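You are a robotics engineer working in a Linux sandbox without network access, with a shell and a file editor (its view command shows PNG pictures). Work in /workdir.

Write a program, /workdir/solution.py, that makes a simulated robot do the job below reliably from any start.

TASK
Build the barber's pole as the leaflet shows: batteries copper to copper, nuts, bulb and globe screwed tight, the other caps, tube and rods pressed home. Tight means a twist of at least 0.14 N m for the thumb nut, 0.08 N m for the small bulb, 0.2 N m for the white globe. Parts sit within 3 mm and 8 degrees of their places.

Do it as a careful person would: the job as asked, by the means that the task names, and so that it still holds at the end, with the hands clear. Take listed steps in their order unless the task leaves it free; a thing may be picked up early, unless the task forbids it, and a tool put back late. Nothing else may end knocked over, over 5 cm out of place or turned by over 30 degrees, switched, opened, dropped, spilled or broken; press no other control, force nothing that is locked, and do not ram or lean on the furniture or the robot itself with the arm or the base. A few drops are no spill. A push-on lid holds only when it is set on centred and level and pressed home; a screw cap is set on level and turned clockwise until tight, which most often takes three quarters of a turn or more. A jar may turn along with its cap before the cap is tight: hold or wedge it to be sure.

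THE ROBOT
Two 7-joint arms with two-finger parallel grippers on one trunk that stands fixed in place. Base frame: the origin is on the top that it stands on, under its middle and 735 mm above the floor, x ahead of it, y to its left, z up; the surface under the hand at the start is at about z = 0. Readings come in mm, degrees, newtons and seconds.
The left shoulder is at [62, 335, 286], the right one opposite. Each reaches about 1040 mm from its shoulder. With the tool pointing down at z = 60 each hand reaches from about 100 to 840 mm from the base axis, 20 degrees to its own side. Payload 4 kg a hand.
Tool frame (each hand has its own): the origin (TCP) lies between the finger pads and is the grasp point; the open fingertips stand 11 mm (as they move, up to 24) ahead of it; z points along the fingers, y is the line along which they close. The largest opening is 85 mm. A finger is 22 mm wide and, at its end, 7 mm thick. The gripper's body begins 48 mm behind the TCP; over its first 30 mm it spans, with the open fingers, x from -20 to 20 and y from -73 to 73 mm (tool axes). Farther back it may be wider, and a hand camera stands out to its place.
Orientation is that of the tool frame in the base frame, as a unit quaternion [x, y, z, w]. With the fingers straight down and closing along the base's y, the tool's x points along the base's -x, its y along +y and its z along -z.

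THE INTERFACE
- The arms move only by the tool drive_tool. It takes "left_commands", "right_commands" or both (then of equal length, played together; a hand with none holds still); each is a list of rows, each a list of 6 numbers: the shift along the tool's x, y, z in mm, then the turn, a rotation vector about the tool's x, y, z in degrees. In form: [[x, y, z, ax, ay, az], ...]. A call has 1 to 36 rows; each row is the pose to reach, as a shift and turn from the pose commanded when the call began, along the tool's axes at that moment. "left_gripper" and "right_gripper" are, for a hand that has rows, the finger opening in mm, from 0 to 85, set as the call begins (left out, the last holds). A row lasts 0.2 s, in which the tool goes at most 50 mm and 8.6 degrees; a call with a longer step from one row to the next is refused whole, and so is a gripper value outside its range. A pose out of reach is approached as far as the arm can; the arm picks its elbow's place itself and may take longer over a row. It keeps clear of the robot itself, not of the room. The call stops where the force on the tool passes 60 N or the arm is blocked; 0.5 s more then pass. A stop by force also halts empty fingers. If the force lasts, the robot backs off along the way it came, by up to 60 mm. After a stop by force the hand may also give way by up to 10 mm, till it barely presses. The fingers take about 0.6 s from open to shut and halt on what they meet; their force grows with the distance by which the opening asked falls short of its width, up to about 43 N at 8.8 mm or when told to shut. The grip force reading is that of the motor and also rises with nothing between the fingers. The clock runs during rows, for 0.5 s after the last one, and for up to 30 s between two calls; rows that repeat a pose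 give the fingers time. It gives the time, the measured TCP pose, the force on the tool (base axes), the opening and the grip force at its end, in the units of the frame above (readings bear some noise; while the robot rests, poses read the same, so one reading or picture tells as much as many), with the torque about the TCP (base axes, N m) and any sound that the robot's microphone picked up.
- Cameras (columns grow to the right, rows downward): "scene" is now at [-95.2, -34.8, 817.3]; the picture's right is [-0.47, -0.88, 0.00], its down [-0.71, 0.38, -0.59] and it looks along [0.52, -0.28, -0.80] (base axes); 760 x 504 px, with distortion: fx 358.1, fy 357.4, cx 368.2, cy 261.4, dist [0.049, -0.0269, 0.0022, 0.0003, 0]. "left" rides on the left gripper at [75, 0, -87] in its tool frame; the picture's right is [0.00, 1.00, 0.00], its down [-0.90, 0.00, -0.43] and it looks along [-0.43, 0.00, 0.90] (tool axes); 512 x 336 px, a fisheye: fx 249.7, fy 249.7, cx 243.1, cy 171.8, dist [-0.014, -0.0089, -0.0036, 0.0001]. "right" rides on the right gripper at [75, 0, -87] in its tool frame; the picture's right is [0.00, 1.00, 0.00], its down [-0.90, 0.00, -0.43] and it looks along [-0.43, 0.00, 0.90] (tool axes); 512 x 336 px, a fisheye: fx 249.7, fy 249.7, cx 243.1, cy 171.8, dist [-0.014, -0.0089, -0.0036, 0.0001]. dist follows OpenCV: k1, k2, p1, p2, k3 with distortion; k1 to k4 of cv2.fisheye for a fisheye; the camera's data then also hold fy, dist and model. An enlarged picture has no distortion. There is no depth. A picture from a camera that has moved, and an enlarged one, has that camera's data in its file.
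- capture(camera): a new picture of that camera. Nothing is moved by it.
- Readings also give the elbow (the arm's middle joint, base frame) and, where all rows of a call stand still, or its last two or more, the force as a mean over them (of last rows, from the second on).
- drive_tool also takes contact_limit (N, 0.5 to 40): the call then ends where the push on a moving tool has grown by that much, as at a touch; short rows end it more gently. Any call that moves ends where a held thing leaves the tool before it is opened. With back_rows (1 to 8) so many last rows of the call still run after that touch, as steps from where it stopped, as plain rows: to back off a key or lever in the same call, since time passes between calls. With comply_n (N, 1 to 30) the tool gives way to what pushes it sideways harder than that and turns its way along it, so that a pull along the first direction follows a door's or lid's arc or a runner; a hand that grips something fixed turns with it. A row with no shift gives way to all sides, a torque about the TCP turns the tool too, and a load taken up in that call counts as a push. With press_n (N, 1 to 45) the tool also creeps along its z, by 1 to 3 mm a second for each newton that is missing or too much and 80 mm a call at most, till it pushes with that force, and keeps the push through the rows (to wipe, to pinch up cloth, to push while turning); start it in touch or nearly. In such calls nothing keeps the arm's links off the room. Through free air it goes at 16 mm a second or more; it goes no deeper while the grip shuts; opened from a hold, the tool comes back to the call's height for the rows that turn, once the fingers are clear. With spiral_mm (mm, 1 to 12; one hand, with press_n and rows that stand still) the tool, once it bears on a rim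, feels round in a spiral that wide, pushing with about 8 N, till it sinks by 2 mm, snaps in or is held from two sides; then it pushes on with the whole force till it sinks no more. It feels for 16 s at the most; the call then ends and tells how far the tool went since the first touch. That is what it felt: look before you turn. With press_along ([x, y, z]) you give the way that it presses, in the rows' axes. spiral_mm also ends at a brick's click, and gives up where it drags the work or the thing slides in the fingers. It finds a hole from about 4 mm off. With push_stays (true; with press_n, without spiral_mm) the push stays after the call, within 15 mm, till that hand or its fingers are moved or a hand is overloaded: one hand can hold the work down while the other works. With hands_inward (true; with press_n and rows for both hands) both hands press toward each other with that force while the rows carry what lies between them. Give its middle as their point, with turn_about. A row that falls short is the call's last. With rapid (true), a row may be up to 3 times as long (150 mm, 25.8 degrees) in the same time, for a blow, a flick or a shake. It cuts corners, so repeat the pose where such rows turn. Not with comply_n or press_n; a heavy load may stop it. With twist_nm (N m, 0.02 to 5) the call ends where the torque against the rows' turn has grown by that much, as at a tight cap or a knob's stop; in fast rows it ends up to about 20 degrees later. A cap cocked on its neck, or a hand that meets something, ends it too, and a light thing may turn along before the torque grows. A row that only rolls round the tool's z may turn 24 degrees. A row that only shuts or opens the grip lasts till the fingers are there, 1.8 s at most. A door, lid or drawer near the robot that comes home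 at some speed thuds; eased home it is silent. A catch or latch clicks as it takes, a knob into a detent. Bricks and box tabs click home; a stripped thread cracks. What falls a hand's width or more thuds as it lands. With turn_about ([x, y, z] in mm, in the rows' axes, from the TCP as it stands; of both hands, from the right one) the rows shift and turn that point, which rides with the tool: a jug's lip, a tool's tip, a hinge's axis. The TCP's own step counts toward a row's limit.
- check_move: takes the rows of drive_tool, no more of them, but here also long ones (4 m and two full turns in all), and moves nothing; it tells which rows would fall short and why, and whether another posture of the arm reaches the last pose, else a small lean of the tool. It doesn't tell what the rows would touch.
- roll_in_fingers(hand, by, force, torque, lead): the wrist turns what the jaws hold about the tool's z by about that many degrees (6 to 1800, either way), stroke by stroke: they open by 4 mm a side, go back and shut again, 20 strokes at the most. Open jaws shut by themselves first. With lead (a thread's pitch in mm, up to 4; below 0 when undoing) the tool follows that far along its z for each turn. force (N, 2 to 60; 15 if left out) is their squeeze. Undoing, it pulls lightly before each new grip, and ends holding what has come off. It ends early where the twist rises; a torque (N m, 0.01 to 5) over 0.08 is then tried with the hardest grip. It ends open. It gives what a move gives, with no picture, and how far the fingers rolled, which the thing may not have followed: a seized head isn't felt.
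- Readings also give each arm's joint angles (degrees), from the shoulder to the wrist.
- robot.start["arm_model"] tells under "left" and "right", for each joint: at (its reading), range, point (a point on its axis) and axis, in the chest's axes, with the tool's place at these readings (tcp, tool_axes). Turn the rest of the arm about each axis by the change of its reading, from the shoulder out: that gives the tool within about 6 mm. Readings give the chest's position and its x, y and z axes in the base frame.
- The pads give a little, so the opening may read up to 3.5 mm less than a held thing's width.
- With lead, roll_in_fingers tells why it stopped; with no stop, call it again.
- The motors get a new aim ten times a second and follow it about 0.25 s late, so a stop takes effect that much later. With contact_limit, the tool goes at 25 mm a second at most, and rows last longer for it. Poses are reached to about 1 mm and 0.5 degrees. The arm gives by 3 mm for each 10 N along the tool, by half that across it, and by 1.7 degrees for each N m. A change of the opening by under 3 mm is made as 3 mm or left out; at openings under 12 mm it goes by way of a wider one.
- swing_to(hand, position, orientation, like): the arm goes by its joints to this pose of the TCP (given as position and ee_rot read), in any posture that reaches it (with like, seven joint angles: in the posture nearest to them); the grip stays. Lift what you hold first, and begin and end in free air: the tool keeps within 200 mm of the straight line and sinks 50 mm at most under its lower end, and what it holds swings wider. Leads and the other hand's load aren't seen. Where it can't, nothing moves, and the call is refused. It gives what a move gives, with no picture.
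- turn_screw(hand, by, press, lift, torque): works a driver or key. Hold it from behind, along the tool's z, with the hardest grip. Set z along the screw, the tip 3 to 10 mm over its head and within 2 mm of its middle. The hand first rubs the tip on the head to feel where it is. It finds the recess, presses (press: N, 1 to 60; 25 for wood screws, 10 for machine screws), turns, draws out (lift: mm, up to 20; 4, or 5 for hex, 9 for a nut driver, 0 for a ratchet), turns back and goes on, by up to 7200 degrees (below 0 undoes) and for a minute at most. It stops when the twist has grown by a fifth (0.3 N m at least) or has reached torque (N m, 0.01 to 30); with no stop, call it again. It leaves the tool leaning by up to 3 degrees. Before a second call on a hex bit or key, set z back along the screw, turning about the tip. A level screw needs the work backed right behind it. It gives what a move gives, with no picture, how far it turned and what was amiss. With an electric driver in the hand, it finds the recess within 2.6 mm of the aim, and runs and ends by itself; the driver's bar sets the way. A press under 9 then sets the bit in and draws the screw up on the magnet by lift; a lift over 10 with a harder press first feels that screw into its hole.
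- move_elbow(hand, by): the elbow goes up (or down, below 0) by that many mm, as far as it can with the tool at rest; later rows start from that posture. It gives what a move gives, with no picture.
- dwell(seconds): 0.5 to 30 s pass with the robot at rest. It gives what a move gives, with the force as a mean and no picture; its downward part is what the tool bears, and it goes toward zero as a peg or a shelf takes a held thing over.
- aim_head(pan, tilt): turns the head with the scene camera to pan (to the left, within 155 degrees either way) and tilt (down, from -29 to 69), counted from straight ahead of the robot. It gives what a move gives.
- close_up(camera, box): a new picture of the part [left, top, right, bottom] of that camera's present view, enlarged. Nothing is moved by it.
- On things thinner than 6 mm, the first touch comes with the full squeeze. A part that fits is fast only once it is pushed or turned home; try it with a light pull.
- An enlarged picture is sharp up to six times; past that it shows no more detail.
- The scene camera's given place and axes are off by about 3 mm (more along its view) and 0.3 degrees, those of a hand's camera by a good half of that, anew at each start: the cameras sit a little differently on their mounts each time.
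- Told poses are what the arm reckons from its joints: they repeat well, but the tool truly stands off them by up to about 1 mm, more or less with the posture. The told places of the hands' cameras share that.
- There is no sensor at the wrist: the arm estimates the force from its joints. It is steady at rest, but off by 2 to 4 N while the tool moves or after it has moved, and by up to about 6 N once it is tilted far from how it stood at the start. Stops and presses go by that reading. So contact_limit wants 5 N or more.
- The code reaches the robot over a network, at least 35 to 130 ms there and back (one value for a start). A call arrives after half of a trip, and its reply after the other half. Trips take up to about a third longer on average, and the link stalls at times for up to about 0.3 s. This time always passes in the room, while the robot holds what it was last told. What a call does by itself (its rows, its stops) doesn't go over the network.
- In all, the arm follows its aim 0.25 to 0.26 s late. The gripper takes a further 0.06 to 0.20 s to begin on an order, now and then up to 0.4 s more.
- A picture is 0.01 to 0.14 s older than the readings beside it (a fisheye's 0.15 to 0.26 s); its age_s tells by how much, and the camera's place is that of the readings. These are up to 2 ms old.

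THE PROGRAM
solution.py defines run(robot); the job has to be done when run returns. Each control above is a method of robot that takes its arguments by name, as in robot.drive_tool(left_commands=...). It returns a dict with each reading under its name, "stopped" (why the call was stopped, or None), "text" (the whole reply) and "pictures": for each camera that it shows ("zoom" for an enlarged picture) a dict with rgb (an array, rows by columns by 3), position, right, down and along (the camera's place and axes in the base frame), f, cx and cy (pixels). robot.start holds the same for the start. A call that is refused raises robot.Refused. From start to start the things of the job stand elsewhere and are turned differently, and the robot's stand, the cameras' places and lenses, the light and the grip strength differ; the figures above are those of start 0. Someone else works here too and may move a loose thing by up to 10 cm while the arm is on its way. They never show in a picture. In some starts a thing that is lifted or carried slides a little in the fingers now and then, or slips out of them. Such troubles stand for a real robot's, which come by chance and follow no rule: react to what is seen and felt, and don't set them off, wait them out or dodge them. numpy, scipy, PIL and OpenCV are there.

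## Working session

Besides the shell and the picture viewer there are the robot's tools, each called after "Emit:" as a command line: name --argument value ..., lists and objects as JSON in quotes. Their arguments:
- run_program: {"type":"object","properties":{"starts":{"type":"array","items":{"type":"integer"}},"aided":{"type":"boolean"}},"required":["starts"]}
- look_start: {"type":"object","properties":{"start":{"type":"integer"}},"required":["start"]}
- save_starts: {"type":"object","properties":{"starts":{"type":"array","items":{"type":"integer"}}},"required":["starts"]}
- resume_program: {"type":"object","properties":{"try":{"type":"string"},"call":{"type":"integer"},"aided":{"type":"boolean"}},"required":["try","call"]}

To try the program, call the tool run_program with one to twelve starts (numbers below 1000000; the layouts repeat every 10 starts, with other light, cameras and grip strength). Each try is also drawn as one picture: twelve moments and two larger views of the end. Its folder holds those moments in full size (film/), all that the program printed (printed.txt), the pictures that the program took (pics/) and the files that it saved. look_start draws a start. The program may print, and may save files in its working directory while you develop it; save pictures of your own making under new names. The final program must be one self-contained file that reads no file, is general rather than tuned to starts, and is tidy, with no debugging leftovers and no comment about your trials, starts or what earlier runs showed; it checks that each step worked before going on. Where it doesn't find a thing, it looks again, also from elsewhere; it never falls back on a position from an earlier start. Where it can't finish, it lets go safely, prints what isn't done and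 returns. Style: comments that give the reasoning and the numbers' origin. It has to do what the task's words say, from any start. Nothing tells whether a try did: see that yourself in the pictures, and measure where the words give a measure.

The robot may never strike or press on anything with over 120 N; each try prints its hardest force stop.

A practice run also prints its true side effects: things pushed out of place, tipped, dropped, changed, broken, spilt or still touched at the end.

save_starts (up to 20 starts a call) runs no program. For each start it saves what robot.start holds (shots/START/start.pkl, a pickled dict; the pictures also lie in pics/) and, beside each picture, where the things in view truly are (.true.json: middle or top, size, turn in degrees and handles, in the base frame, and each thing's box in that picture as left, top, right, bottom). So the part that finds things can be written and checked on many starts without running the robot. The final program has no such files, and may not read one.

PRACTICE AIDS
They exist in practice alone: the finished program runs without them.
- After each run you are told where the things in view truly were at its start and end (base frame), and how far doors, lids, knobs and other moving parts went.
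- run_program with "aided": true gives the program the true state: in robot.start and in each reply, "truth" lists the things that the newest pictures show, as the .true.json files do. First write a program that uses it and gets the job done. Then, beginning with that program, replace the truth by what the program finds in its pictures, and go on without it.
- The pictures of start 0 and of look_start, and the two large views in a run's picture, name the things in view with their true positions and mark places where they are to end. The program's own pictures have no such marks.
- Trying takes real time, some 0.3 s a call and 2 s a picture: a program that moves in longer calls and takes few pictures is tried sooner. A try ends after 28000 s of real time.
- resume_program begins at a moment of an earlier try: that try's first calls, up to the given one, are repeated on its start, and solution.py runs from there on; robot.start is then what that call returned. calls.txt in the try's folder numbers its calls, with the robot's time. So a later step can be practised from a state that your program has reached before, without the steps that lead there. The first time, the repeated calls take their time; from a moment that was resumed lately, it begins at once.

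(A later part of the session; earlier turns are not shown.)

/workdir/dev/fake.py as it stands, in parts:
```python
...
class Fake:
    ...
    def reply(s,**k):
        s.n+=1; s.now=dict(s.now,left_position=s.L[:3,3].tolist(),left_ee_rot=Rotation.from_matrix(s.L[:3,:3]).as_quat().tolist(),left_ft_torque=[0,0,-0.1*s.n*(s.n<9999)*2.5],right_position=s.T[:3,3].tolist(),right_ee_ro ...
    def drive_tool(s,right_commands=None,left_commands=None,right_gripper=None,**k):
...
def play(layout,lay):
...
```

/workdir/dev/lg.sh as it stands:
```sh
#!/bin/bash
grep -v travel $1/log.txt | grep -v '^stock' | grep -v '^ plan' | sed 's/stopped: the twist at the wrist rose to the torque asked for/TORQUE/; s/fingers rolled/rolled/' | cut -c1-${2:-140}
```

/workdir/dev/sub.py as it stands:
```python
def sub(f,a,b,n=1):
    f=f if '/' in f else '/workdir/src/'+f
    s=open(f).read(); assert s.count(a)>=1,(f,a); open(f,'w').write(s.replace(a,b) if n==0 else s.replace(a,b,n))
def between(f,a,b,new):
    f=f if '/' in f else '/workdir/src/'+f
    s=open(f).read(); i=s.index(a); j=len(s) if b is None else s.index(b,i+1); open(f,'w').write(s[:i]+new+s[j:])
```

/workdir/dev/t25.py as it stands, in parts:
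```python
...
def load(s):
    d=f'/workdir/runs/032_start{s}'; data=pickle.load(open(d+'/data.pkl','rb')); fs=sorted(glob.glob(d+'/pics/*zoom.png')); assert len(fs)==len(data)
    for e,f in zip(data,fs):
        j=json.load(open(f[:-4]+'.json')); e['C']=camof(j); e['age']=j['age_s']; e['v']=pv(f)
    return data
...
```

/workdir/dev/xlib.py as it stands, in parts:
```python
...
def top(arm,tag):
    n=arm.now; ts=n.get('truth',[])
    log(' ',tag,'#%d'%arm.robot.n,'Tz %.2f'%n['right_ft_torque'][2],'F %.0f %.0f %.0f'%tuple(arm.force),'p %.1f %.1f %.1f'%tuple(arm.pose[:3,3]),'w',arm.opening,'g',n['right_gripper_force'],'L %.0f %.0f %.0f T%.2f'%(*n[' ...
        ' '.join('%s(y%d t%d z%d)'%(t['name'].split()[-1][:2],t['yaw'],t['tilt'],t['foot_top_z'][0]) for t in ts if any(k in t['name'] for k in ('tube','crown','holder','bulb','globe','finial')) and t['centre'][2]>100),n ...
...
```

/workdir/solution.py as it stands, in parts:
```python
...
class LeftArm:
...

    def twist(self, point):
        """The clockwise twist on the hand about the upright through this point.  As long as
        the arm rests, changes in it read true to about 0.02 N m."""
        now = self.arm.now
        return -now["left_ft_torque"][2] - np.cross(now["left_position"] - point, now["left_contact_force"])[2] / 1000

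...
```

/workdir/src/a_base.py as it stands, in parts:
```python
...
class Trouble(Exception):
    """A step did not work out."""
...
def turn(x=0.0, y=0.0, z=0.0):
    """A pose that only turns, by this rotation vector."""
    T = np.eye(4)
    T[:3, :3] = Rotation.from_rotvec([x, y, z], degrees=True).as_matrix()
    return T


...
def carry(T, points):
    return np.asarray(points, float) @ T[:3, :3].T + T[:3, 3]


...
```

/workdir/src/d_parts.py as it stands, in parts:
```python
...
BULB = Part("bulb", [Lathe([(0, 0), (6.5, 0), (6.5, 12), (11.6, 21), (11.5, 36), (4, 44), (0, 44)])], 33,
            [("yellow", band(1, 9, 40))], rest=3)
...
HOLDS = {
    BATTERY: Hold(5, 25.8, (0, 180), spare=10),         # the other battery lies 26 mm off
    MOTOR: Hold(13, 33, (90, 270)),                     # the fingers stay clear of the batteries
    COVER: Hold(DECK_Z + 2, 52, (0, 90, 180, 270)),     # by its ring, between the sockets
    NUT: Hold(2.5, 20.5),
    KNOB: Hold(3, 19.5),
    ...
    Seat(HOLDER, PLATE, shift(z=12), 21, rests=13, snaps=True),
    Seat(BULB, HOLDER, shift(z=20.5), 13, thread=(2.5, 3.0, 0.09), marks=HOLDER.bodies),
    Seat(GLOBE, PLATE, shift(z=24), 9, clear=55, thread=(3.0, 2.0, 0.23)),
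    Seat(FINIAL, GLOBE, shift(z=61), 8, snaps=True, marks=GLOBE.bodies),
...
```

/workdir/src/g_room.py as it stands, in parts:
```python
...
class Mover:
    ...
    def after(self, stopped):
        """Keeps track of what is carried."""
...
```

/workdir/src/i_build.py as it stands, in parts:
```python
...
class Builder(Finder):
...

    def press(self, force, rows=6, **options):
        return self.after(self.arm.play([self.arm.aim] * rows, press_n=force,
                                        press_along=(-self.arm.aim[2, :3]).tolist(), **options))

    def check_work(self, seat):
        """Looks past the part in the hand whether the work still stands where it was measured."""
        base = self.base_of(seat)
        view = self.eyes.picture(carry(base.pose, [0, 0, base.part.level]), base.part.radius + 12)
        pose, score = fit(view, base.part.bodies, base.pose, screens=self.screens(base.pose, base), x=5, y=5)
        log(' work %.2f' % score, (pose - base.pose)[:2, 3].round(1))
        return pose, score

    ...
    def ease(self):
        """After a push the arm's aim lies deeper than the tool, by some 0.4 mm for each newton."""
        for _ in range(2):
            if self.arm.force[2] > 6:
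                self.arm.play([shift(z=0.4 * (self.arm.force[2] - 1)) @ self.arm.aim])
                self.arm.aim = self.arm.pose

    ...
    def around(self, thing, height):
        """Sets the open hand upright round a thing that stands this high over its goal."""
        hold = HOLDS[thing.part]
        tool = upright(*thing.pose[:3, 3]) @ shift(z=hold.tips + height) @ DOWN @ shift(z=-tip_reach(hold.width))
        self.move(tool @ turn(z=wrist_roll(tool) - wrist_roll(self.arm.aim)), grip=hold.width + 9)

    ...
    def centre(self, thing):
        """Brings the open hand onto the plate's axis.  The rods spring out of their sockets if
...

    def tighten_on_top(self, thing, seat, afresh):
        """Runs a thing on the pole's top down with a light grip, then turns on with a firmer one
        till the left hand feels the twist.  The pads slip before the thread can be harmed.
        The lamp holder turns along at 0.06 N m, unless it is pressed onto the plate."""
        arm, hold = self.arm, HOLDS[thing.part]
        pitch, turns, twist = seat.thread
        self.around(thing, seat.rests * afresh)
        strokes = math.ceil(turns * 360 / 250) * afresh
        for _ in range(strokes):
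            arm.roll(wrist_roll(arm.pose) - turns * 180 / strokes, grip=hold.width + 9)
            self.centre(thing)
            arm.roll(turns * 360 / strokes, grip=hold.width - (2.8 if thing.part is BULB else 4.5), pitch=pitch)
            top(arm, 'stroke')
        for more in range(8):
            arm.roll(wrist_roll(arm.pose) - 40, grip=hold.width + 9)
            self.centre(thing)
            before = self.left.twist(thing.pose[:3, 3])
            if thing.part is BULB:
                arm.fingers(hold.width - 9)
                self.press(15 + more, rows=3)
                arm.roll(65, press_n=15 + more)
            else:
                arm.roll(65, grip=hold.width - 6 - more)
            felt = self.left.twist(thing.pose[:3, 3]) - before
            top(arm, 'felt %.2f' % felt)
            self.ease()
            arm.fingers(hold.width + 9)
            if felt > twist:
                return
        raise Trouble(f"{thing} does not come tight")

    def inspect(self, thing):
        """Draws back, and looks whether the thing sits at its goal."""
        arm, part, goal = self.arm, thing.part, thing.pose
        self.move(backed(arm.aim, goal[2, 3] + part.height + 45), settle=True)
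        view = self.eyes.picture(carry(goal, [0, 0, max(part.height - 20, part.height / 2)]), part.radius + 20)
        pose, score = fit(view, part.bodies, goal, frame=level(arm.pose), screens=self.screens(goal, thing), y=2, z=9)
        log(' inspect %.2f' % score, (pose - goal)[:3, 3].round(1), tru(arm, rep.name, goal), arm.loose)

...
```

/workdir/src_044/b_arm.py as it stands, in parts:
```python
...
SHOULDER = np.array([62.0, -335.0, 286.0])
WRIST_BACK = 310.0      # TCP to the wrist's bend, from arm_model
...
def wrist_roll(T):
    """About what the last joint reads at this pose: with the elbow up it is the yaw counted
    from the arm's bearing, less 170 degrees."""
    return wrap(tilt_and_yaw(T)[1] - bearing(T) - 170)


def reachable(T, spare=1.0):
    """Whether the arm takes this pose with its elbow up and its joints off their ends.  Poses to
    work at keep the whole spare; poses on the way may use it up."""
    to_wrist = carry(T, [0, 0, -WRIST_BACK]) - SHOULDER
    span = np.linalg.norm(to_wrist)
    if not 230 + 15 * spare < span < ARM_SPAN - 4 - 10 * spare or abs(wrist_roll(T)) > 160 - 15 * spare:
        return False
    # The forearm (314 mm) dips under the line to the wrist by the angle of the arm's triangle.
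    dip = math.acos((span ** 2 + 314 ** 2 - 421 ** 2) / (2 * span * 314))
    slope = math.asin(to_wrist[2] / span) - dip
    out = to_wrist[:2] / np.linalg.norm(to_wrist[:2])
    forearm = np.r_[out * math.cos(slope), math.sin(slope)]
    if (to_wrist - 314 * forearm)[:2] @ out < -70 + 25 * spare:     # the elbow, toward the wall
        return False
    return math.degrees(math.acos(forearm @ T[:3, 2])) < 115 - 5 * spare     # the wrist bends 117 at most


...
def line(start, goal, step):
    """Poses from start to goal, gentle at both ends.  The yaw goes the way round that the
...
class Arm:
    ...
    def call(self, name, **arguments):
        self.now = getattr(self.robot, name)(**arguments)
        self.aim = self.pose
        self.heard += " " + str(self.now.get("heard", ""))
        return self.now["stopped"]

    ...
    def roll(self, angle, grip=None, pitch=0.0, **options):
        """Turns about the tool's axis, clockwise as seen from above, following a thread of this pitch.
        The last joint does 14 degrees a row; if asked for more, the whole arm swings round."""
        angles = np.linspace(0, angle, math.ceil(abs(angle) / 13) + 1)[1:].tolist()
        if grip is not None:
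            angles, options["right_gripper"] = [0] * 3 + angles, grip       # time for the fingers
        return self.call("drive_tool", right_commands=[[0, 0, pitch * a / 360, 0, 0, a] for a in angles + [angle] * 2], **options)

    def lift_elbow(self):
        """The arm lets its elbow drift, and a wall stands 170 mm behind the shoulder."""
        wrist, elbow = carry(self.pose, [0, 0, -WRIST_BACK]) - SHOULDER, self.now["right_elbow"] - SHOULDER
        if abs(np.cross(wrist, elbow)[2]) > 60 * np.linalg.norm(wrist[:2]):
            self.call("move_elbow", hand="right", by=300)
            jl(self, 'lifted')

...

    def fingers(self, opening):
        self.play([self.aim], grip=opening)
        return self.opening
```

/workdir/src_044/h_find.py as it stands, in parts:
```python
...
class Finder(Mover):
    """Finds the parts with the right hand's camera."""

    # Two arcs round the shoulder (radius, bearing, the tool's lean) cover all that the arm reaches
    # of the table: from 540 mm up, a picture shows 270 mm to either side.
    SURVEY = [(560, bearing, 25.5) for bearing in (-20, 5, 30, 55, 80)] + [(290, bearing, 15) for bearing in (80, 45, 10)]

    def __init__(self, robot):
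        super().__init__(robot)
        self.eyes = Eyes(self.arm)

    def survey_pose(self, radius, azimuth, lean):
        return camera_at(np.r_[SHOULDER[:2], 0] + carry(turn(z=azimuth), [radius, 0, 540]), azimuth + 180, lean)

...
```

```bash
cd /workdir; dev/lg.sh runs/047_start61 200 | sed 's/ho(y[^)]*) bu([^)]*) //; s/ t0 z[0-9]*//g'
```

```text
  centre 0.76 0.21 0.47 [ 0.61  0.07 -0.55] -0.0
  centre 0.75 0.23 0.37 [ 0.63  0.07 -0.52] 0.1
  open lt 0.35 [0.6 0.1 0.1] #6 Tz 0.04 F -2 -2 0 p 436.0 -248.2 261.1 w 69.6 g 0.1 L 3 1 -2 T-0.17 tu(y133) cr(y140) gl(y82)  
  grip lt 0.33 [0.6 0.1 0.0] #8 Tz 0.03 F -3 -1 1 p 435.9 -248.0 261.3 w 59.2 g 29.4 L 3 1 -2 T-0.16 tu(y133) cr(y140) gl(y82)  
  press lt 0.33 [0.7 0.0 0.1] #10 Tz 0.02 F -6 -1 20 p 436.0 -248.0 261.0 w 59.2 g 30.0 L 3 1 -2 T-0.15 tu(y133) cr(y140) gl(y82)  
  +1 lt 0.34 [0.9 -0.1 -0.1] #12 Tz 0.12 F -5 -0 20 p 436.2 -248.1 260.6 w 58.9 g 30.2 L 4 1 -2 T-0.15 tu(y133) cr(y140) gl(y82)  
  +2 lt 0.34 [0.6 0.1 -0.8] #14 Tz 0.09 F -5 1 19 p 436.1 -247.9 259.8 w 58.9 g 29.8 L 4 1 -2 T-0.15 tu(y133) cr(y140) gl(y82)  
  +3 lt 0.35 [0.5 0.0 -0.3] #16 Tz 0.12 F -4 0 19 p 436.1 -248.0 259.0 w 58.9 g 29.4 L 3 1 -2 T-0.15 tu(y133) cr(y140) gl(y82)  
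  +4 lt 0.39 [0.5 -0.0 -0.0] #18 Tz 0.21 F -4 0 17 p 436.1 -248.0 258.8 w 58.9 g 28.9 L 4 2 -2 T-0.18 tu(y133) cr(y140) gl(y81)  
  +5 lt 0.42 [0.9 0.2 -0.1] #20 Tz 0.30 F -3 -1 17 p 436.6 -247.8 258.3 w 58.4 g 28.2 L 4 2 -2 T-0.20 tu(y133) cr(y140) gl(y81)  
  +6 lt 0.41 [0.8 0.1 -0.1] #22 Tz 0.30 F -4 0 16 p 436.5 -247.9 257.8 w 58.4 g 27.7 L 4 2 -2 T-0.20 tu(y133) cr(y140) gl(y81)  
  +7 lt 0.42 [0.7 0.1 -0.2] #24 Tz 0.17 F -4 -1 14 p 436.5 -247.9 257.4 w 58.0 g 26.4 L 3 2 -2 T-0.20 tu(y133) cr(y140) gl(y81)  
  +8 lt 0.41 [0.7 -0.1 -0.2] #26 Tz 0.18 F -4 -0 13 p 436.4 -248.0 257.1 w 58.0 g 26.6 L 4 2 -2 T-0.20 tu(y133) cr(y140) gl(y81)  
  +9 lt 0.40 [0.7 -0.2 -0.2] #28 Tz 0.09 F -5 -1 10 p 436.3 -248.1 256.6 w 57.6 g 25.8 L 3 2 -2 T-0.20 tu(y133) cr(y140) gl(y81)  
  +10 lt 0.39 [0.9 -0.0 -0.2] #30 Tz 0.14 F -4 -1 10 p 436.4 -248.0 256.4 w 57.2 g 30.8 L 3 1 -3 T-0.20 tu(y133) cr(y140) gl(y81)  
  +11 lt 0.38 [0.6 -0.1 0.0] #32 Tz 0.14 F -2 -0 10 p 436.1 -248.1 256.2 w 57.2 g 29.8 L 3 1 -2 T-0.19 tu(y133) cr(y140) gl(y81)  
  +12 lt 0.37 [0.3 0.0 -0.3] #34 Tz 0.08 F -3 -0 10 p 435.9 -248.0 256.1 w 56.8 g 29.2 L 4 1 -2 T-0.18 tu(y133) cr(y140) gl(y81)  
  +13 lt 0.48 [0.4 0.0 -0.2] #36 Tz 0.42 F -2 -1 10 p 435.8 -248.0 255.9 w 56.4 g 28.4 L 4 2 -3 T-0.26 tu(y133) cr(y140) gl(y81)  
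  +14 lt 0.52 [0.4 0.0 -0.3] #38 Tz 0.56 F -3 -2 10 p 435.8 -247.9 255.9 w 56.4 g 28.4 L 4 2 -2 T-0.28 tu(y133) cr(y140) gl(y81)  
  +15 lt 0.54 [0.3 -0.0 -0.4] #40 Tz 0.48 F -2 -0 10 p 435.7 -248.0 255.9 w 56.4 g 28.5 L 4 2 -3 T-0.28 tu(y133) cr(y140) gl(y80)  
  +16 lt 0.57 [0.4 0.1 -0.4] #42 Tz 0.58 F -3 -2 10 p 435.9 -247.8 255.9 w 56.4 g 28.6 L 4 3 -3 T-0.29 tu(y133) cr(y140) gl(y79)  
  off lt 0.13 [0.6 0.1 0.0] #46 Tz 0.10 F -1 0 -0 p 435.1 -248.1 254.6 w 69.6 g 0.0 L 2 0 -2 T-0.03 tu(y133) cr(y140) gl(y79)  
  centre 0.75 1.22 0.04 [0.62 0.04 0.16] 0.7
  centre 0.75 0.22 0.23 [ 0.52 -0.07 -0.16] 0.6
  open lt 0.14 [0.5 -0.1 0.2] #51 Tz -0.03 F -1 -1 2 p 435.9 -248.2 254.6 w 69.6 g 0.1 L 3 0 -2 T-0.02 tu(y133) cr(y140) gl(y79)  
  grip lt 0.16 [0.5 -0.1 -0.0] #53 Tz -0.04 F -1 -1 2 p 435.9 -248.1 254.9 w 59.2 g 30.0 L 3 0 -2 T-0.03 tu(y133) cr(y140) gl(y79)  
  +1 lt 0.42 [0.4 -0.0 -0.1] #55 Tz 0.30 F -1 -1 2 p 435.8 -248.1 254.9 w 59.2 g 29.8 L 3 1 -2 T-0.23 tu(y133) cr(y140) gl(y79)  
  +2 lt 0.46 [0.5 -0.2 -0.9] #57 Tz 0.34 F -0 -2 2 p 435.8 -248.2 254.9 w 59.2 g 29.8 L 4 2 -2 T-0.23 tu(y133) cr(y140) gl(y78)  
  +3 lt 0.46 [0.5 -0.1 -0.3] #59 Tz 0.46 F -0 -1 2 p 435.8 -248.2 254.8 w 59.2 g 30.0 L 4 2 -2 T-0.22 tu(y133) cr(y140) gl(y77)  
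  +4 lt 0.47 [0.5 -0.1 -0.2] #61 Tz 0.48 F -0 -0 1 p 435.8 -248.2 254.8 w 59.2 g 29.3 L 4 2 -2 T-0.22 tu(y133) cr(y140) gl(y76)  
  +5 lt 0.65 [0.4 -0.1 -1.0] #63 Tz 0.65 F -1 -1 0 p 435.8 -248.1 254.8 w 59.2 g 29.7 L 4 3 -2 T-0.35 tu(y132) cr(y140) gl(y75)  
  +6 lt 0.66 [0.4 -0.1 -1.4] #65 Tz 0.67 F -2 -1 0 p 435.9 -248.1 254.8 w 59.2 g 30.2 L 5 3 -2 T-0.33 tu(y132) cr(y139) gl(y75)  
  off lt 0.24 [0.4 -0.1 -0.7] #68 Tz 0.04 F -2 -0 0 p 435.9 -248.1 254.8 w 69.2 g 0.1 L 4 2 -2 T0.01 tu(y132) cr(y140) gl(y75)  
```

```bash
cd /workdir; python - <<'E'
import sys; sys.path.insert(0,'dev')
from sub import *
between('b_arm.py','    def twist(self, point):','    def fingers(self, opening):\n        self.arm.call','')
sub('b_arm.py','''    def lift_elbow(self):''','''    def nudge(self, angle, **options):
        """A small turn about the tool's axis.  Returns the twist then read, which scatters by 0.06 N m."""
        self.call("drive_tool", right_commands=[[0, 0, 0, 0, 0, angle]], **options)
        return self.now["right_ft_torque"][2]

    def pushing(self, force):
        """The options for a push straight down.  The arm gives outward by 0.05 mm for each newton,
        an eighth of what it gives upward, so the push is aimed that much toward the shoulder."""
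        inward = (SHOULDER - self.aim[:3, 3])[:2]
        way = np.r_[0.12 * inward / np.linalg.norm(inward), -1]
        return {"press_n": force, "press_along": (way @ self.aim[:3, :3]).tolist()}

    def lift_elbow(self):''')
between('i_build.py','    def press(self','    def check_work(self','''    def press(self, force, rows=6, **options):
        return self.after(self.arm.play([self.arm.aim] * rows, **self.arm.pushing(force), **options))

''')
between('i_build.py','    def tighten_on_top(self','    def inspect(self','''    def tighten_on_top(self, thing, seat, afresh):
        """Runs a thing on the pole's top down with a light grip.  The rest goes in small steps with
        a firm one, since in a long stroke the tool wanders by a millimetre, and the globe's twist
        grows by 0.08 N m a degree.  The lamp holder turns along at 0.06 N m; pressed onto the
        plate with 15 N, it holds up to 0.2 N m."""
        arm, hold, bulb = self.arm, HOLDS[thing.part], thing.part is BULB
        pitch, turns, twist = seat.thread
        self.around(thing, seat.rests * afresh)
        quick = turns * 360 - 18
        strokes = math.ceil(quick / 250) * afresh
        for _ in range(strokes):
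            arm.roll(wrist_roll(arm.pose) - quick / strokes / 2, grip=hold.width + 9)
            self.centre(thing)
            arm.roll(quick / strokes, grip=hold.width - (2.8 if bulb else 4.5), pitch=pitch)
            top(arm, 'stroke')
        for _ in range(4):
            arm.roll(wrist_roll(arm.pose) - 30, grip=hold.width + 9)
            idle = np.mean([arm.nudge(1) for _ in range(8)])
            self.centre(thing)
            arm.fingers(hold.width - 10)
            if bulb:
                self.press(15, rows=3)
                arm.play([arm.aim @ turn(z=angle) for angle in range(5, 46, 5)], **arm.pushing(15))
            felt = []
            while len(felt) < (10 if bulb else 45) and (len(felt) < 3 or np.mean(felt[-3:]) < twist):
                felt.append((arm.nudge(3, **arm.pushing(15)) if bulb else arm.nudge(1)) - idle)
            top(arm, 'idle %.2f felt %s' % (idle, np.round(felt[-8:], 2)) + str(len(felt)))
            self.ease()
            arm.fingers(hold.width + 9)
            if np.mean(felt[-3:]) >= twist:
                return
        raise Trouble(f"{thing} does not come tight")

''')
sub('d_parts.py','thread=(2.5, 3.0, 0.09)','thread=(2.5, 3.0, 0.13)')
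sub('d_parts.py','thread=(3.0, 2.0, 0.23)','thread=(3.0, 2.0, 0.28)')
sub('/workdir/dev/fake.py',"left_ft_torque=[0,0,-0.1*s.n*(s.n<9999)*2.5],","right_ft_torque=[0,0,0.5*(s.w in (23,60))],")
E
cd dev; python - <<'E'
from S import *
f=Finder.__new__(Finder)
for e in Finder.SURVEY:
    T=f.survey_pose(*e); w=carry(T,[0,0,-WRIST_BACK])-SHOULDER
    print(e,T[:3,3].round(),w.round(),round(np.linalg.norm(w)),reachable(T,0),reachable(T,1),round(wrist_roll(T)))
a,b=f.survey_pose(*Finder.SURVEY[5]),f.survey_pose(*Finder.SURVEY[6])
for T in line(a,b,40): print(reachable(T,0),end=' ')
E
```

```text
(560, -20, 25.5) [ 560. -516.  429.] [ 372. -136.  423.] 580 True True 10
(560, 5, 25.5) [ 590. -289.  429.] [395.  35. 423.] 580 True True 10
(560, 30, 25.5) [521. -70. 429.] [343. 198. 423.] 580 True True 10
(560, 55, 25.5) [366.  99. 429.] [227. 325. 423.] 580 True True 10
(560, 80, 25.5) [154. 187. 429.] [ 69. 390. 423.] 580 True True 10
(290, 80, 15) [104. -99. 437.] [ 28. 157. 450.] 478 False False 10
(290, 45, 15) [ 232. -165.  437.] [113. 113. 450.] 478 False False 10
(290, 10, 15) [ 298. -293.  437.] [157.  28. 450.] 478 False False 10
False False False False False False 
```

```bash
cd /workdir; grep '^ J' runs/042_start62/log.txt | head -24 | cut -c1-130; grep -n 'block' -r runs/04*/log.txt runs/034_start62/log.txt runs/034_start62/printed.txt | head -5 | cut -c1-220
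```

```text
 J up #2 352 -294 400 roll -178 swing -49 j 109 -29 63 93 26 99 135 e 136 -519 653 
 J swung #3 559 -516 429 roll 10 swing 1 j -17 11 4 76 -1 66 1 e 141 -361 698 
 J w #4 430 -230 278 roll -0 swing -3 j 6 12 -10 97 3 69 -12 e 151 -325 697 
 J w #5 429 -230 279 roll -120 swing 1 j 20 11 6 98 -1 69 -127 e 142 -306 698 
 J w #6 430 -230 280 roll -0 swing -3 j 6 12 -10 97 2 70 -11 e 151 -323 697 
 J w #7 430 -230 279 roll 120 swing -10 j -10 14 -31 97 8 70 102 e 160 -353 694 
 J w #8 429 -230 280 roll 0 swing -4 j 5 12 -11 97 2 70 -11 e 150 -327 697 
 J still #9 430 -230 280 roll 0 swing -3 j 5 12 -11 97 2 70 -11 e 150 -327 697 
 J still #10 430 -230 280 roll 0 swing -3 j 5 12 -11 97 2 70 -11 e 150 -327 697 
 J still #11 430 -230 280 roll 0 swing -3 j 5 12 -11 97 2 70 -11 e 150 -327 697 
 J pure #12 429 -230 280 roll -120 swing 1 j 19 11 5 98 -1 69 -128 e 143 -307 697 
 J pure #13 430 -230 280 roll 120 swing -57 j -36 42 -93 96 42 87 65 e 278 -507 598 
 J pure #14 429 -229 279 roll -120 swing 45 j 72 32 90 99 -33 82 -91 e 142 -113 637 
 J pure #15 430 -229 280 roll 1 swing 18 j 57 16 56 99 -14 72 8 e 132 -229 687 
 J far #16 698 -401 250 roll 60 swing 31 j 4 53 38 36 -30 95 61 e 400 -311 532 
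 J w #17 429 -229 278 roll -61 swing 32 j 70 24 78 100 -24 75 -41 e 131 -165 667 
 J n #18 199 -120 278 roll -60 swing -11 j 111 -10 47 118 8 68 -80 e 92 -394 700 
 J w #19 430 -229 279 roll 60 swing -55 j 138 -41 84 99 41 86 7 e 273 -502 604 
 J n #20 200 -119 278 roll 60 swing -45 j 152 -31 63 118 28 79 7 e 257 -421 647 
 J n #21 120 -89 279 roll -0 swing -18 j 143 -14 54 118 12 70 -27 e 145 -383 694 
 J elbow up #22 120 -89 279 roll 0 swing -14 j 133 -11 48 118 9 69 -22 e 122 -383 699 
 J n #23 120 -89 280 roll -60 swing -9 j 119 -9 37 118 6 68 -77 e 99 -384 700 
 J elbow up #24 120 -89 280 roll -60 swing -9 j 119 -9 37 118 6 68 -77 e 99 -384 700 
 J n #25 119 -90 279 roll 60 swing -23 j 149 -17 57 119 15 71 28 e 169 -384 689 
runs/034_start62/log.txt:260:TROUBLE the arm was stopped: stopped in row 20 (right hand): the arm was blocked (upper arm on something outside); the commanded pose is now the measured one [ 77. -62.   6.] T(75 -65 z6 y131
runs/034_start62/log.txt:267:TROUBLE the arm was stopped: stopped in row 22 (right hand): the arm was blocked (forearm on something outside); the commanded pose is now the measured one [ 77. -62.   6.] T(75 -65 z6 y131 t
runs/034_start62/log.txt:274:TROUBLE the arm was stopped: stopped in row 21 (right hand): the arm was blocked (forearm on something outside); the commanded pose is now the measured one [ 77. -62.   6.] T(75 -65 z6 y131 t
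runs/034_start62/printed.txt:1:the arm was stopped: stopped in row 20 (right hand): the arm was blocked (upper arm on something outside); the commanded pose is now the measured one
runs/034_start62/printed.txt:2:the arm was stopped: stopped in row 22 (right hand): the arm was blocked (forearm on something outside); the commanded pose is now the measured one
```

```bash
cd /workdir/dev; cat > k2.py <<'E'
from S import *
ims=[]
for k in range(10):
    j=json.load(open(f'/workdir/shots/{k}/pics/000_scene.json')); im=np.array(Image.open(f'/workdir/shots/{k}/pics/000_scene.png').convert('RGB'))
    R=np.c_[j['right'],j['down'],j['along']]
    # table frame: u along 135deg (left), v along 45deg (front), origin right shoulder
    u,v=np.meshgrid(np.arange(800,-900,-4.),np.arange(800,-400,-4.))
    P=np.dstack([62+u*math.cos(math.radians(135))+v*.7071,-335+u*.7071+v*.7071,0*u])
    c=(P-j['position'])@R
    K=np.array([[j['f'],0,j['cx']],[0,j.get('fy',j['f']),j['cy']],[0,0,1]])
    uv=cv2.projectPoints(c.reshape(-1,3),np.zeros(3),np.zeros(3),K,np.array(j['dist']))[0].reshape(*u.shape,2).astype(np.float32)
    o=cv2.remap(im,uv[...,0],uv[...,1],cv2.INTER_LINEAR)
    for vv in (0,-100,-200,-300,400,500,600,700): cv2.line(o,(0,(800-vv)//4),(424,(800-vv)//4),(0,255,0) if vv else (255,0,0),1)
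    ims.append(o)
ims+= [ims[0]*0]*2
Image.fromarray(np.vstack([np.hstack(ims[4*r:4*r+4]) for r in range(3)])).save('/tmp/m.png')
E
python k2.py
```

```text
(no output)
```

View /tmp/m.png

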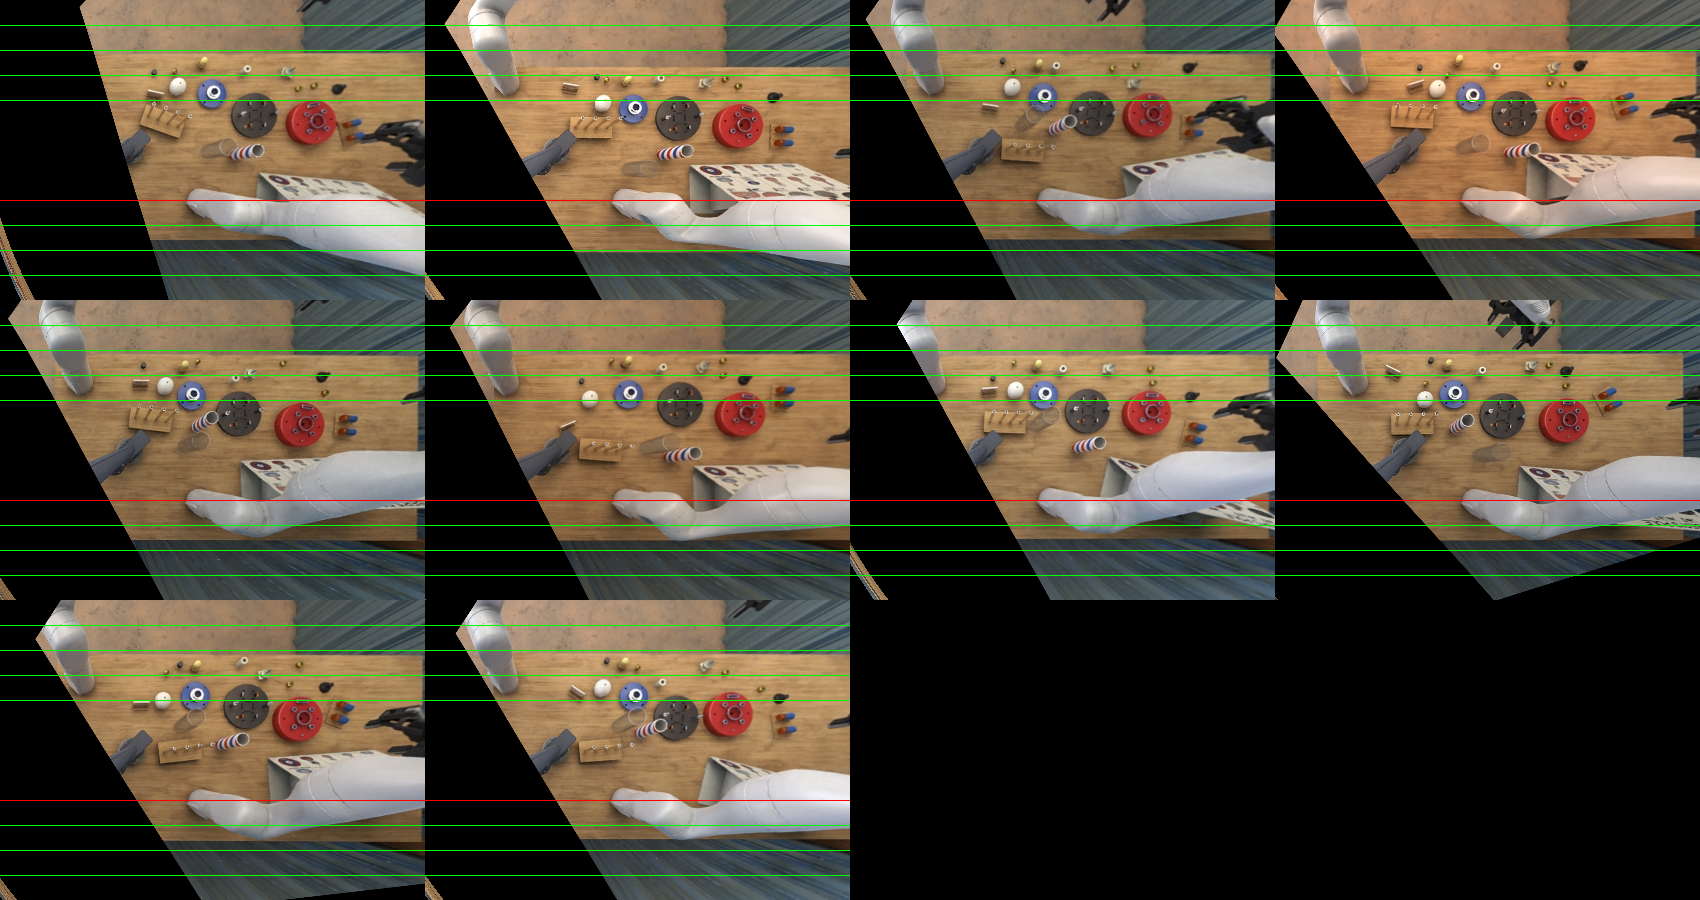

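```bash
cd /workdir; python - <<'E'
import sys; sys.path.insert(0,'dev')
from sub import *
sub('b_arm.py','< -70 + 25 * spare:','< -115 + 70 * spare:')
sub('h_find.py','[(290, bearing, 15) for','[(325, bearing, 12) for')
sub('b_arm.py','and a wall stands 170 mm behind the shoulder','and a wall stands close behind the shoulder')
E
cd dev; (for l in 0 1 2 3 4 5 6 7 8 9; do echo $l; done | xargs -P 2 -n 1 python fake.py) 2>&1 | cut -c1-500
```

```text
0 cpu 13 sim 1125 calls 441 {'3': 6, '4': 6, '5': 6, '7': 5, '9': 0, '10': 1, '11': 8, '12': 6, '13': 6, '15': 6, '16': 6, '17': 0, '18': 5, '19': 0, 'mend': 5, 'mend unreach': 1}
    rolls -140 140 | rolls -140 140 | plan 42 lean 8 rolls -21 -14 | plan 40 lean 8 rolls -21 -14 | plan 44 lean 8 rolls -21 -14 | plan 74 lean 0 rolls 45 141 | plan 74 lean 0 rolls 55 141 | plan 72 lean 0 rolls 55 141 | steady [-71. 343. 208. -43.] [-74. 319. 208. -43.] | steady [-71. 343. 208. -43.] [-74. 319. 208. -43.] | steady [-71. 343. 208. -43.] [-74. 319. 208. -43.] | steady [-71. 343. 208. -43.] [-74. 319. 208. -43.] | plan 113 lean 32 rolls -16 31 | plan 114 lean 32 rolls -16 31 | pla
1 cpu 15 sim 1119 calls 441 {'3': 6, '4': 6, '5': 5, '6': 6, '9': 0, '9 unreach': 1, '10': 1, '11': 6, '12': 6, '13': 8, '15': 6, '16': 6, '17': 0, '18': 5, '19': 0, 'mend': 5, 'mend unreach': 1}
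    rolls -140 140 | rolls -140 140 | plan 32 lean 8 rolls 63 62 | plan 32 lean 8 rolls 63 62 | plan 32 lean 8 rolls 63 62 | plan 90 lean 24 rolls 19 15 | plan 88 lean 24 rolls 14 15 | plan 93 lean 24 rolls -0 0 | plan 55 lean 0 rolls -105 -144 | plan 52 lean 0 rolls -115 -144 | plan 52 lean 0 rolls -115 -144 | steady [-76. 354. 208. -40.] [-79. 332. 208. -40.] | steady [-76. 354. 208. -40.] [-79. 332. 208. -40.] | steady [-76. 354. 208. -40.] [-79. 332. 208. -40.] | steady [-76. 354. 208. -40.]
2 cpu 14 sim 1139 calls 442 {'3': 6, '4': 6, '5': 6, '9': 0, '10': 7, '10 unreach': 1, '11 unreach': 1, '12': 6, '13': 8, '17': 0, '19': 0, 'mend': 5, 'mend unreach': 1}
    rolls -140 140 | rolls -140 140 | plan 55 lean 16 rolls 34 34 | plan 55 lean 16 rolls 34 34 | plan 55 lean 16 rolls 34 34 | plan 49 lean 8 rolls 49 -87 | plan 50 lean 8 rolls 32 -87 | plan 48 lean 8 rolls 49 -87 | plan 41 lean 8 rolls -17 -16 | plan 39 lean 8 rolls -17 -16 | plan 42 lean 8 rolls -17 -16 | steady [-75. 305. 208. -40.] [-78. 283. 208. -40.] | steady [-75. 305. 208. -40.] [-78. 283. 208. -40.] | steady [-75. 305. 208. -40.] [-78. 283. 208. -40.] | steady [-75. 305. 208. -40.] [
3 cpu 13 sim 1119 calls 439 {'3': 6, '4': 6, '5': 6, '9': 0, '10': 4, '11': 6, '12': 6, '13': 6, '17': 0, '18': 5, '19': 0, 'mend': 5, 'mend unreach': 1}
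    rolls -140 140 | rolls -140 140 | plan 41 lean 8 rolls 62 57 | plan 41 lean 8 rolls 62 57 | plan 43 lean 8 rolls 62 57 | steady [-77. 297. 208. -41.] [-80. 275. 208. -41.] | steady [-77. 297. 208. -41.] [-80. 275. 208. -41.] | steady [-77. 297. 208. -41.] [-80. 275. 208. -41.] | steady [-77. 297. 208. -41.] [-80. 275. 208. -41.] | plan 111 lean 32 rolls 2 23 | plan 112 lean 32 rolls 2 23 | plan 111 lean 32 rolls 2 23
4 cpu 14 sim 1129 calls 441 {'3': 6, '4': 6, '5': 6, '9': 0, '10': 1, '11': 6, '12': 6, '13': 6, '15': 6, '16': 6, '17': 0, '18': 5, '19': 0, 'mend': 5, 'mend unreach': 1}
    rolls -140 140 | rolls -140 140 | plan 40 lean 8 rolls -34 -36 | plan 41 lean 8 rolls -51 -55 | plan 42 lean 8 rolls -61 -55 | plan 55 lean 0 rolls 69 136 | plan 53 lean 0 rolls 69 136 | plan 52 lean 0 rolls 69 136 | steady [-78. 301. 208. -39.] [-82. 281. 208. -39.] | steady [-78. 301. 208. -39.] [-82. 281. 208. -39.] | steady [-78. 301. 208. -39.] [-82. 281. 208. -39.] | steady [-78. 301. 208. -39.] [-82. 281. 208. -39.] | plan 112 lean 32 rolls -11 28 | plan 113 lean 32 rolls -11 28 | pla
5 cpu 14 sim 1125 calls 441 {'0': 6, '1': 0, '3': 6, '4': 6, '5': 6, '9': 0, '10': 6, '11': 8, '11 unreach': 1, '12': 8, '15': 6, '16': 6, '17': 0, '18': 5, '19': 0, 'mend unreach': 1, 'mend': 5}
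    plan 58 lean 8 rolls -28 129 | plan 58 lean 8 rolls -28 129 | plan 53 lean 8 rolls -28 129 | plan 68 lean 16 rolls -33 -63 | plan 63 lean 16 rolls -33 -63 | plan 62 lean 16 rolls -33 -63 | rolls -140 140 | rolls -140 140 | plan 41 lean 8 rolls -54 -48 | plan 41 lean 8 rolls -54 -48 | plan 43 lean 8 rolls -54 -48 | plan 62 lean 8 rolls 50 139 | plan 62 lean 8 rolls 50 139 | plan 62 lean 8 rolls 50 139 | plan 41 lean 8 rolls 2 66 | plan 40 lean 8 rolls 69 66 | plan 42 lean 8 rolls 69 66 | stea
6 cpu 14 sim 1131 calls 442 {'3': 6, '4': 5, '5': 6, '7': 5, '9': 0, '10': 4, '11': 6, '12': 6, '13': 8, '15': 6, '16': 6, '17': 0, '18': 5, '19': 0, 'mend': 5, 'mend unreach': 1}
    rolls -140 140 | rolls -140 140 | steady [-80. 297. 208. -36.] [-84. 278. 208. -36.] | steady [-80. 297. 208. -36.] [-84. 278. 208. -36.] | steady [-80. 297. 208. -36.] [-84. 278. 208. -36.] | steady [-80. 297. 208. -36.] [-84. 278. 208. -36.] | plan 112 lean 32 rolls -11 23 | plan 113 lean 32 rolls -11 23 | plan 112 lean 32 rolls -11 23
7 cpu 15 sim 1130 calls 447 {'3': 6, '4': 5, '5': 6, '6': 6, '7': 5, '9': 0, '9 unreach': 1, '10': 8, '11': 6, '12': 6, '13': 6, '15': 6, '16': 6, '17': 0, '18': 5, '19': 0, '19 unreach': 1, 'mend': 5, 'mend unreach': 1}
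    rolls -140 140 | rolls -140 140 | plan 64 lean 16 rolls 37 41 | plan 65 lean 16 rolls 58 57 | plan 67 lean 16 rolls 58 57 | steady [-86. 279. 207. -36.] [-91. 262. 207. -36.] | steady [-86. 279. 207. -36.] [-91. 262. 207. -36.] | steady [-86. 279. 207. -36.] [-91. 262. 207. -36.] | steady [-86. 279. 207. -36.] [-91. 262. 207. -36.] | plan 113 lean 32 rolls -36 15 | plan 114 lean 32 rolls -36 15 | plan 112 lean 32 rolls -36 15
8 cpu 13 sim 1118 calls 439 {'3': 6, '4': 6, '5': 5, '6': 6, '7': 5, '9': 0, '10': 4, '10 unreach': 1, '11': 6, '12': 6, '12 unreach': 1, '15': 6, '16': 6, '17': 0, '18': 5, '19': 0, 'mend': 5, 'mend unreach': 1}
    rolls -140 140 | rolls -140 140 | plan 52 lean 8 rolls -27 -82 | plan 48 lean 8 rolls -27 -82 | plan 49 lean 8 rolls -27 -82 | plan 46 lean 8 rolls -36 -11 | plan 45 lean 8 rolls -36 -11 | plan 47 lean 8 rolls -36 -11 | plan 41 lean 8 rolls -3 64 | plan 40 lean 8 rolls 64 64 | plan 41 lean 8 rolls 64 64 | steady [-68. 298. 208. -42.] [-70. 274. 208. -42.] | steady [-68. 298. 208. -42.] [-70. 274. 208. -42.] | steady [-68. 298. 208. -42.] [-70. 274. 208. -42.] | steady [-68. 298. 208. -42.] [
9 cpu 14 sim 1127 calls 442 {'3': 6, '4': 5, '5': 5, '6': 6, '9': 0, '10': 4, '10 unreach': 1, '11 unreach': 1, '12': 6, '17': 0, '18': 5, '19': 0, 'mend': 5, 'mend unreach': 1}
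    rolls -140 140 | rolls -140 140 | plan 32 lean 8 rolls 43 40 | plan 31 lean 8 rolls 43 40 | plan 31 lean 8 rolls 43 40 | plan 53 lean 8 rolls -30 -78 | plan 50 lean 8 rolls -30 -78 | plan 50 lean 8 rolls -30 -78 | plan 46 lean 8 rolls 36 0 | plan 44 lean 8 rolls 36 0 | plan 45 lean 8 rolls 61 0 | plan 41 lean 8 rolls 2 65 | plan 41 lean 8 rolls 60 65 | plan 42 lean 8 rolls 60 65 | steady [-67. 323. 208. -49.] [-68. 297. 208. -49.] | steady [-67. 323. 208. -49.] [-68. 297. 208. -49.] | steady
```

```bash
cd /workdir; grep -h TIGHT /tmp/fake5.log /tmp/fake0.log | grep -v 'w 5[89]\|w 6[0-9]' | head -12; for d in runs/02[3-9]* runs/03[0-4]*; do echo "$d: $(grep -c '^==' $d/log.txt) steps; last: $(grep '^==' $d/log.txt | tail -1 | cut -c1-40)"; grep -h 'slipped\|SLID\|left the tool\|thud' $d/log.txt | cut -c1-150 | head -6; done 2>&1
```

```text
    TIGHT 0.0 [ 442. -233.   62.] w 35 False ['battery']
    TIGHT 3.0 [ 395. -243.  223.] w 10 True ['clear tube']
    TIGHT 3.0 [ 395. -243.  219.] w 10 True ['clear tube']
    TIGHT 1.3 [ 396. -244.  218.] w 19 False ['clear tube']
grep: runs/023_start10/log.txt: No such file or directory
grep: runs/023_start10/log.txt: No such file or directory
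runs/023_start10:  steps; last: 
grep: runs/023_start10/log.txt: No such file or directory
grep: runs/023_start20/log.txt: No such file or directory
grep: runs/023_start20/log.txt: No such file or directory
runs/023_start20:  steps; last: 
grep: runs/023_start20/log.txt: No such file or directory
runs/024_start10: 13 steps; last: == 11 the guard rod #320 t602
LOST the guard rod slipped out of the fingers [ 356. -208.  229.] T(362 -233 z-1 y6 t31)
runs/024_start20: 13 steps; last: == 11 the guard rod #273 t530
LOST the guard rod slipped out of the fingers [ 354. -201.  230.] T(365 -204 z-2 y79 t53)
runs/024_start30: 4 steps; last: == 2 the motor #59 t95
LOST the motor slipped out of the fingers [ 613. -223.   52.] T(653 -218 z0 y118 t0)
runs/025_start40: 6 steps; last: == 19 the sign #96 t172
LOST the lamp holder slipped out of the fingers [387. -67.  48.] 
  turn Mz 0.01 #53 [ 2.6  0.7 -8.8] F-0  stopped in row 6 : the held thing left the tool; the commanded p
runs/026_start21: 0 steps; last: 
runs/026_start23: 0 steps; last: 
runs/026_start27: 0 steps; last: 
runs/027_start31: 4 steps; last: == 15 the lamp holder #80 t196
runs/027_start38: 4 steps; last: == 15 the lamp holder #80 t180
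runs/028_start41: 3 steps; last: == the white globe
runs/028_start48: 4 steps; last: == 15 the lamp holder #56 t114
runs/029_start52: 24 steps; last: == 19 the sign #565 t1365
runs/029_start55: 14 steps; last: == 9 the clear tube #281 t612
runs/029_start58: 8 steps; last: == 4 the thumb nut #194 t311
TROUBLE the thumb nut slipped out of the fingers [ 580. -246.   51.] T(635 -256 z-3 y84 t90)
runs/030_start52: 0 steps; last: 
runs/030_start58: 0 steps; last: 
runs/031_start61: 21 steps; last: == 16 the bulb #488 t1513
runs/031_start63: 8 steps; last: == 4 the thumb nut #188 t526
TROUBLE the thumb nut slipped out of the fingers [ 623. -258.   20.] T(624 -255 z0 y152 t0)
TROUBLE the thumb nut slipped out of the fingers [ 554. -255.   50.] T(588 -220 z0 y102 t0)
runs/031_start64: 6 steps; last: == 2 the motor #201 t304
runs/032_start61: 0 steps; last: 
runs/032_start63: 0 steps; last: 
runs/032_start64: 0 steps; last: 
runs/033_start61: 0 steps; last: 
runs/033_start63: 0 steps; last: 
runs/033_start64: 0 steps; last: 
runs/034_start61: 20 steps; last: == 17 the white globe #452 t1016
 SLID -0.0 4.3
runs/034_start62: 14 steps; last: == 11 the guard rod #307 t685
 SLID -0.5 1.8
runs/034_start64: 8 steps; last: == 5 the thumb nut #238 t527
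```

```bash
cd /workdir; python - <<'E'
import json,glob,collections
S=collections.defaultdict(list)
for f in glob.glob('shots/*/pics/*.true.json'):
    for t in json.load(open(f))['things']: S[t['name']].append(t)
for n,ts in S.items(): print(n,{k:v for k,v in ts[0].items() if k not in('name','box')})
E
grep -ho '[a-z ]* middle \[[^]]*\]' runs/*/printed.txt 2>/dev/null | sed 's/ middle.*//' | sort | uniq -c | head -30; ls runs/034_start61/pics | wc -l; ls runs/034_start61/pics | head -30 | tr '\n' ' '
```

```text
iron pole foot {'centre': [406.0, -203.0, 30.0], 'size': [176.0, 176.0, 59.0], 'yaw': 133.0, 'tilt': 0, 'foot_top_z': [0.0, 59.0]}
gear motor {'centre': [640.0, -184.0, 24.0], 'size': [40.0, 34.0, 48.0], 'yaw': 158.0, 'tilt': 0, 'foot_top_z': [0.0, 48.0]}
round battery {'centre': [720.0, -504.0, 19.0], 'size': [50.0, 26.0, 26.0], 'yaw': 153.0, 'tilt': 4, 'foot_top_z': [5.0, 33.0]}
red pole cover {'centre': [536.0, -370.0, 23.0], 'size': [170.0, 170.0, 46.0], 'yaw': 136.0, 'tilt': 0, 'foot_top_z': [0.0, 47.0]}
striped drum {'centre': [287.0, -300.0, 70.0], 'size': [43.0, 41.0, 140.0], 'yaw': 159.0, 'tilt': 0, 'foot_top_z': [0.0, 140.0]}
open sign {'centre': [206.0, 148.0, 25.0], 'size': [60.0, 5.0, 40.0], 'yaw': 152.0, 'tilt': 0, 'foot_top_z': [5.0, 46.0]}
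thumb nut {'centre': [588.0, -220.0, 7.0], 'size': [22.0, 22.0, 14.0], 'yaw': 102.0, 'tilt': 0, 'foot_top_z': [0.0, 14.0]}
ribbed switch cap {'centre': [271.0, 187.0, 8.0], 'size': [20.0, 20.0, 16.0], 'yaw': 146.0, 'tilt': 0, 'foot_top_z': [0.0, 16.0]}
drive disc {'centre': [723.0, -252.0, 15.0], 'size': [43.0, 41.0, 30.0], 'yaw': 142.0, 'tilt': 0, 'foot_top_z': [0.0, 30.0]}
clear tube {'centre': [171.0, -157.0, 80.0], 'size': [59.0, 59.0, 160.0], 'yaw': 169.0, 'tilt': 0, 'foot_top_z': [0.0, 160.0]}
guard rod {'centre': [148.0, 25.0, 92.0], 'size': [10.0, 10.0, 172.0], 'yaw': 132.0, 'tilt': 0, 'foot_top_z': [6.0, 178.0]}
302
000_left.json 000_left.png 000_right.json 000_right.png 000_scene.json 000_scene.png 007_zoom.json 007_zoom.png 010_zoom.json 010_zoom.png 012_zoom.json 012_zoom.png 015_zoom.json 015_zoom.png 017_zoom.json 017_zoom.png 020_zoom.json 020_zoom.png 022_zoom.json 022_zoom.png 025_zoom.json 025_zoom.png 028_zoom.json 028_zoom.png 030_zoom.json 030_zoom.png 033_zoom.json 033_zoom.png 035_zoom.json 035_zoom.png 
```

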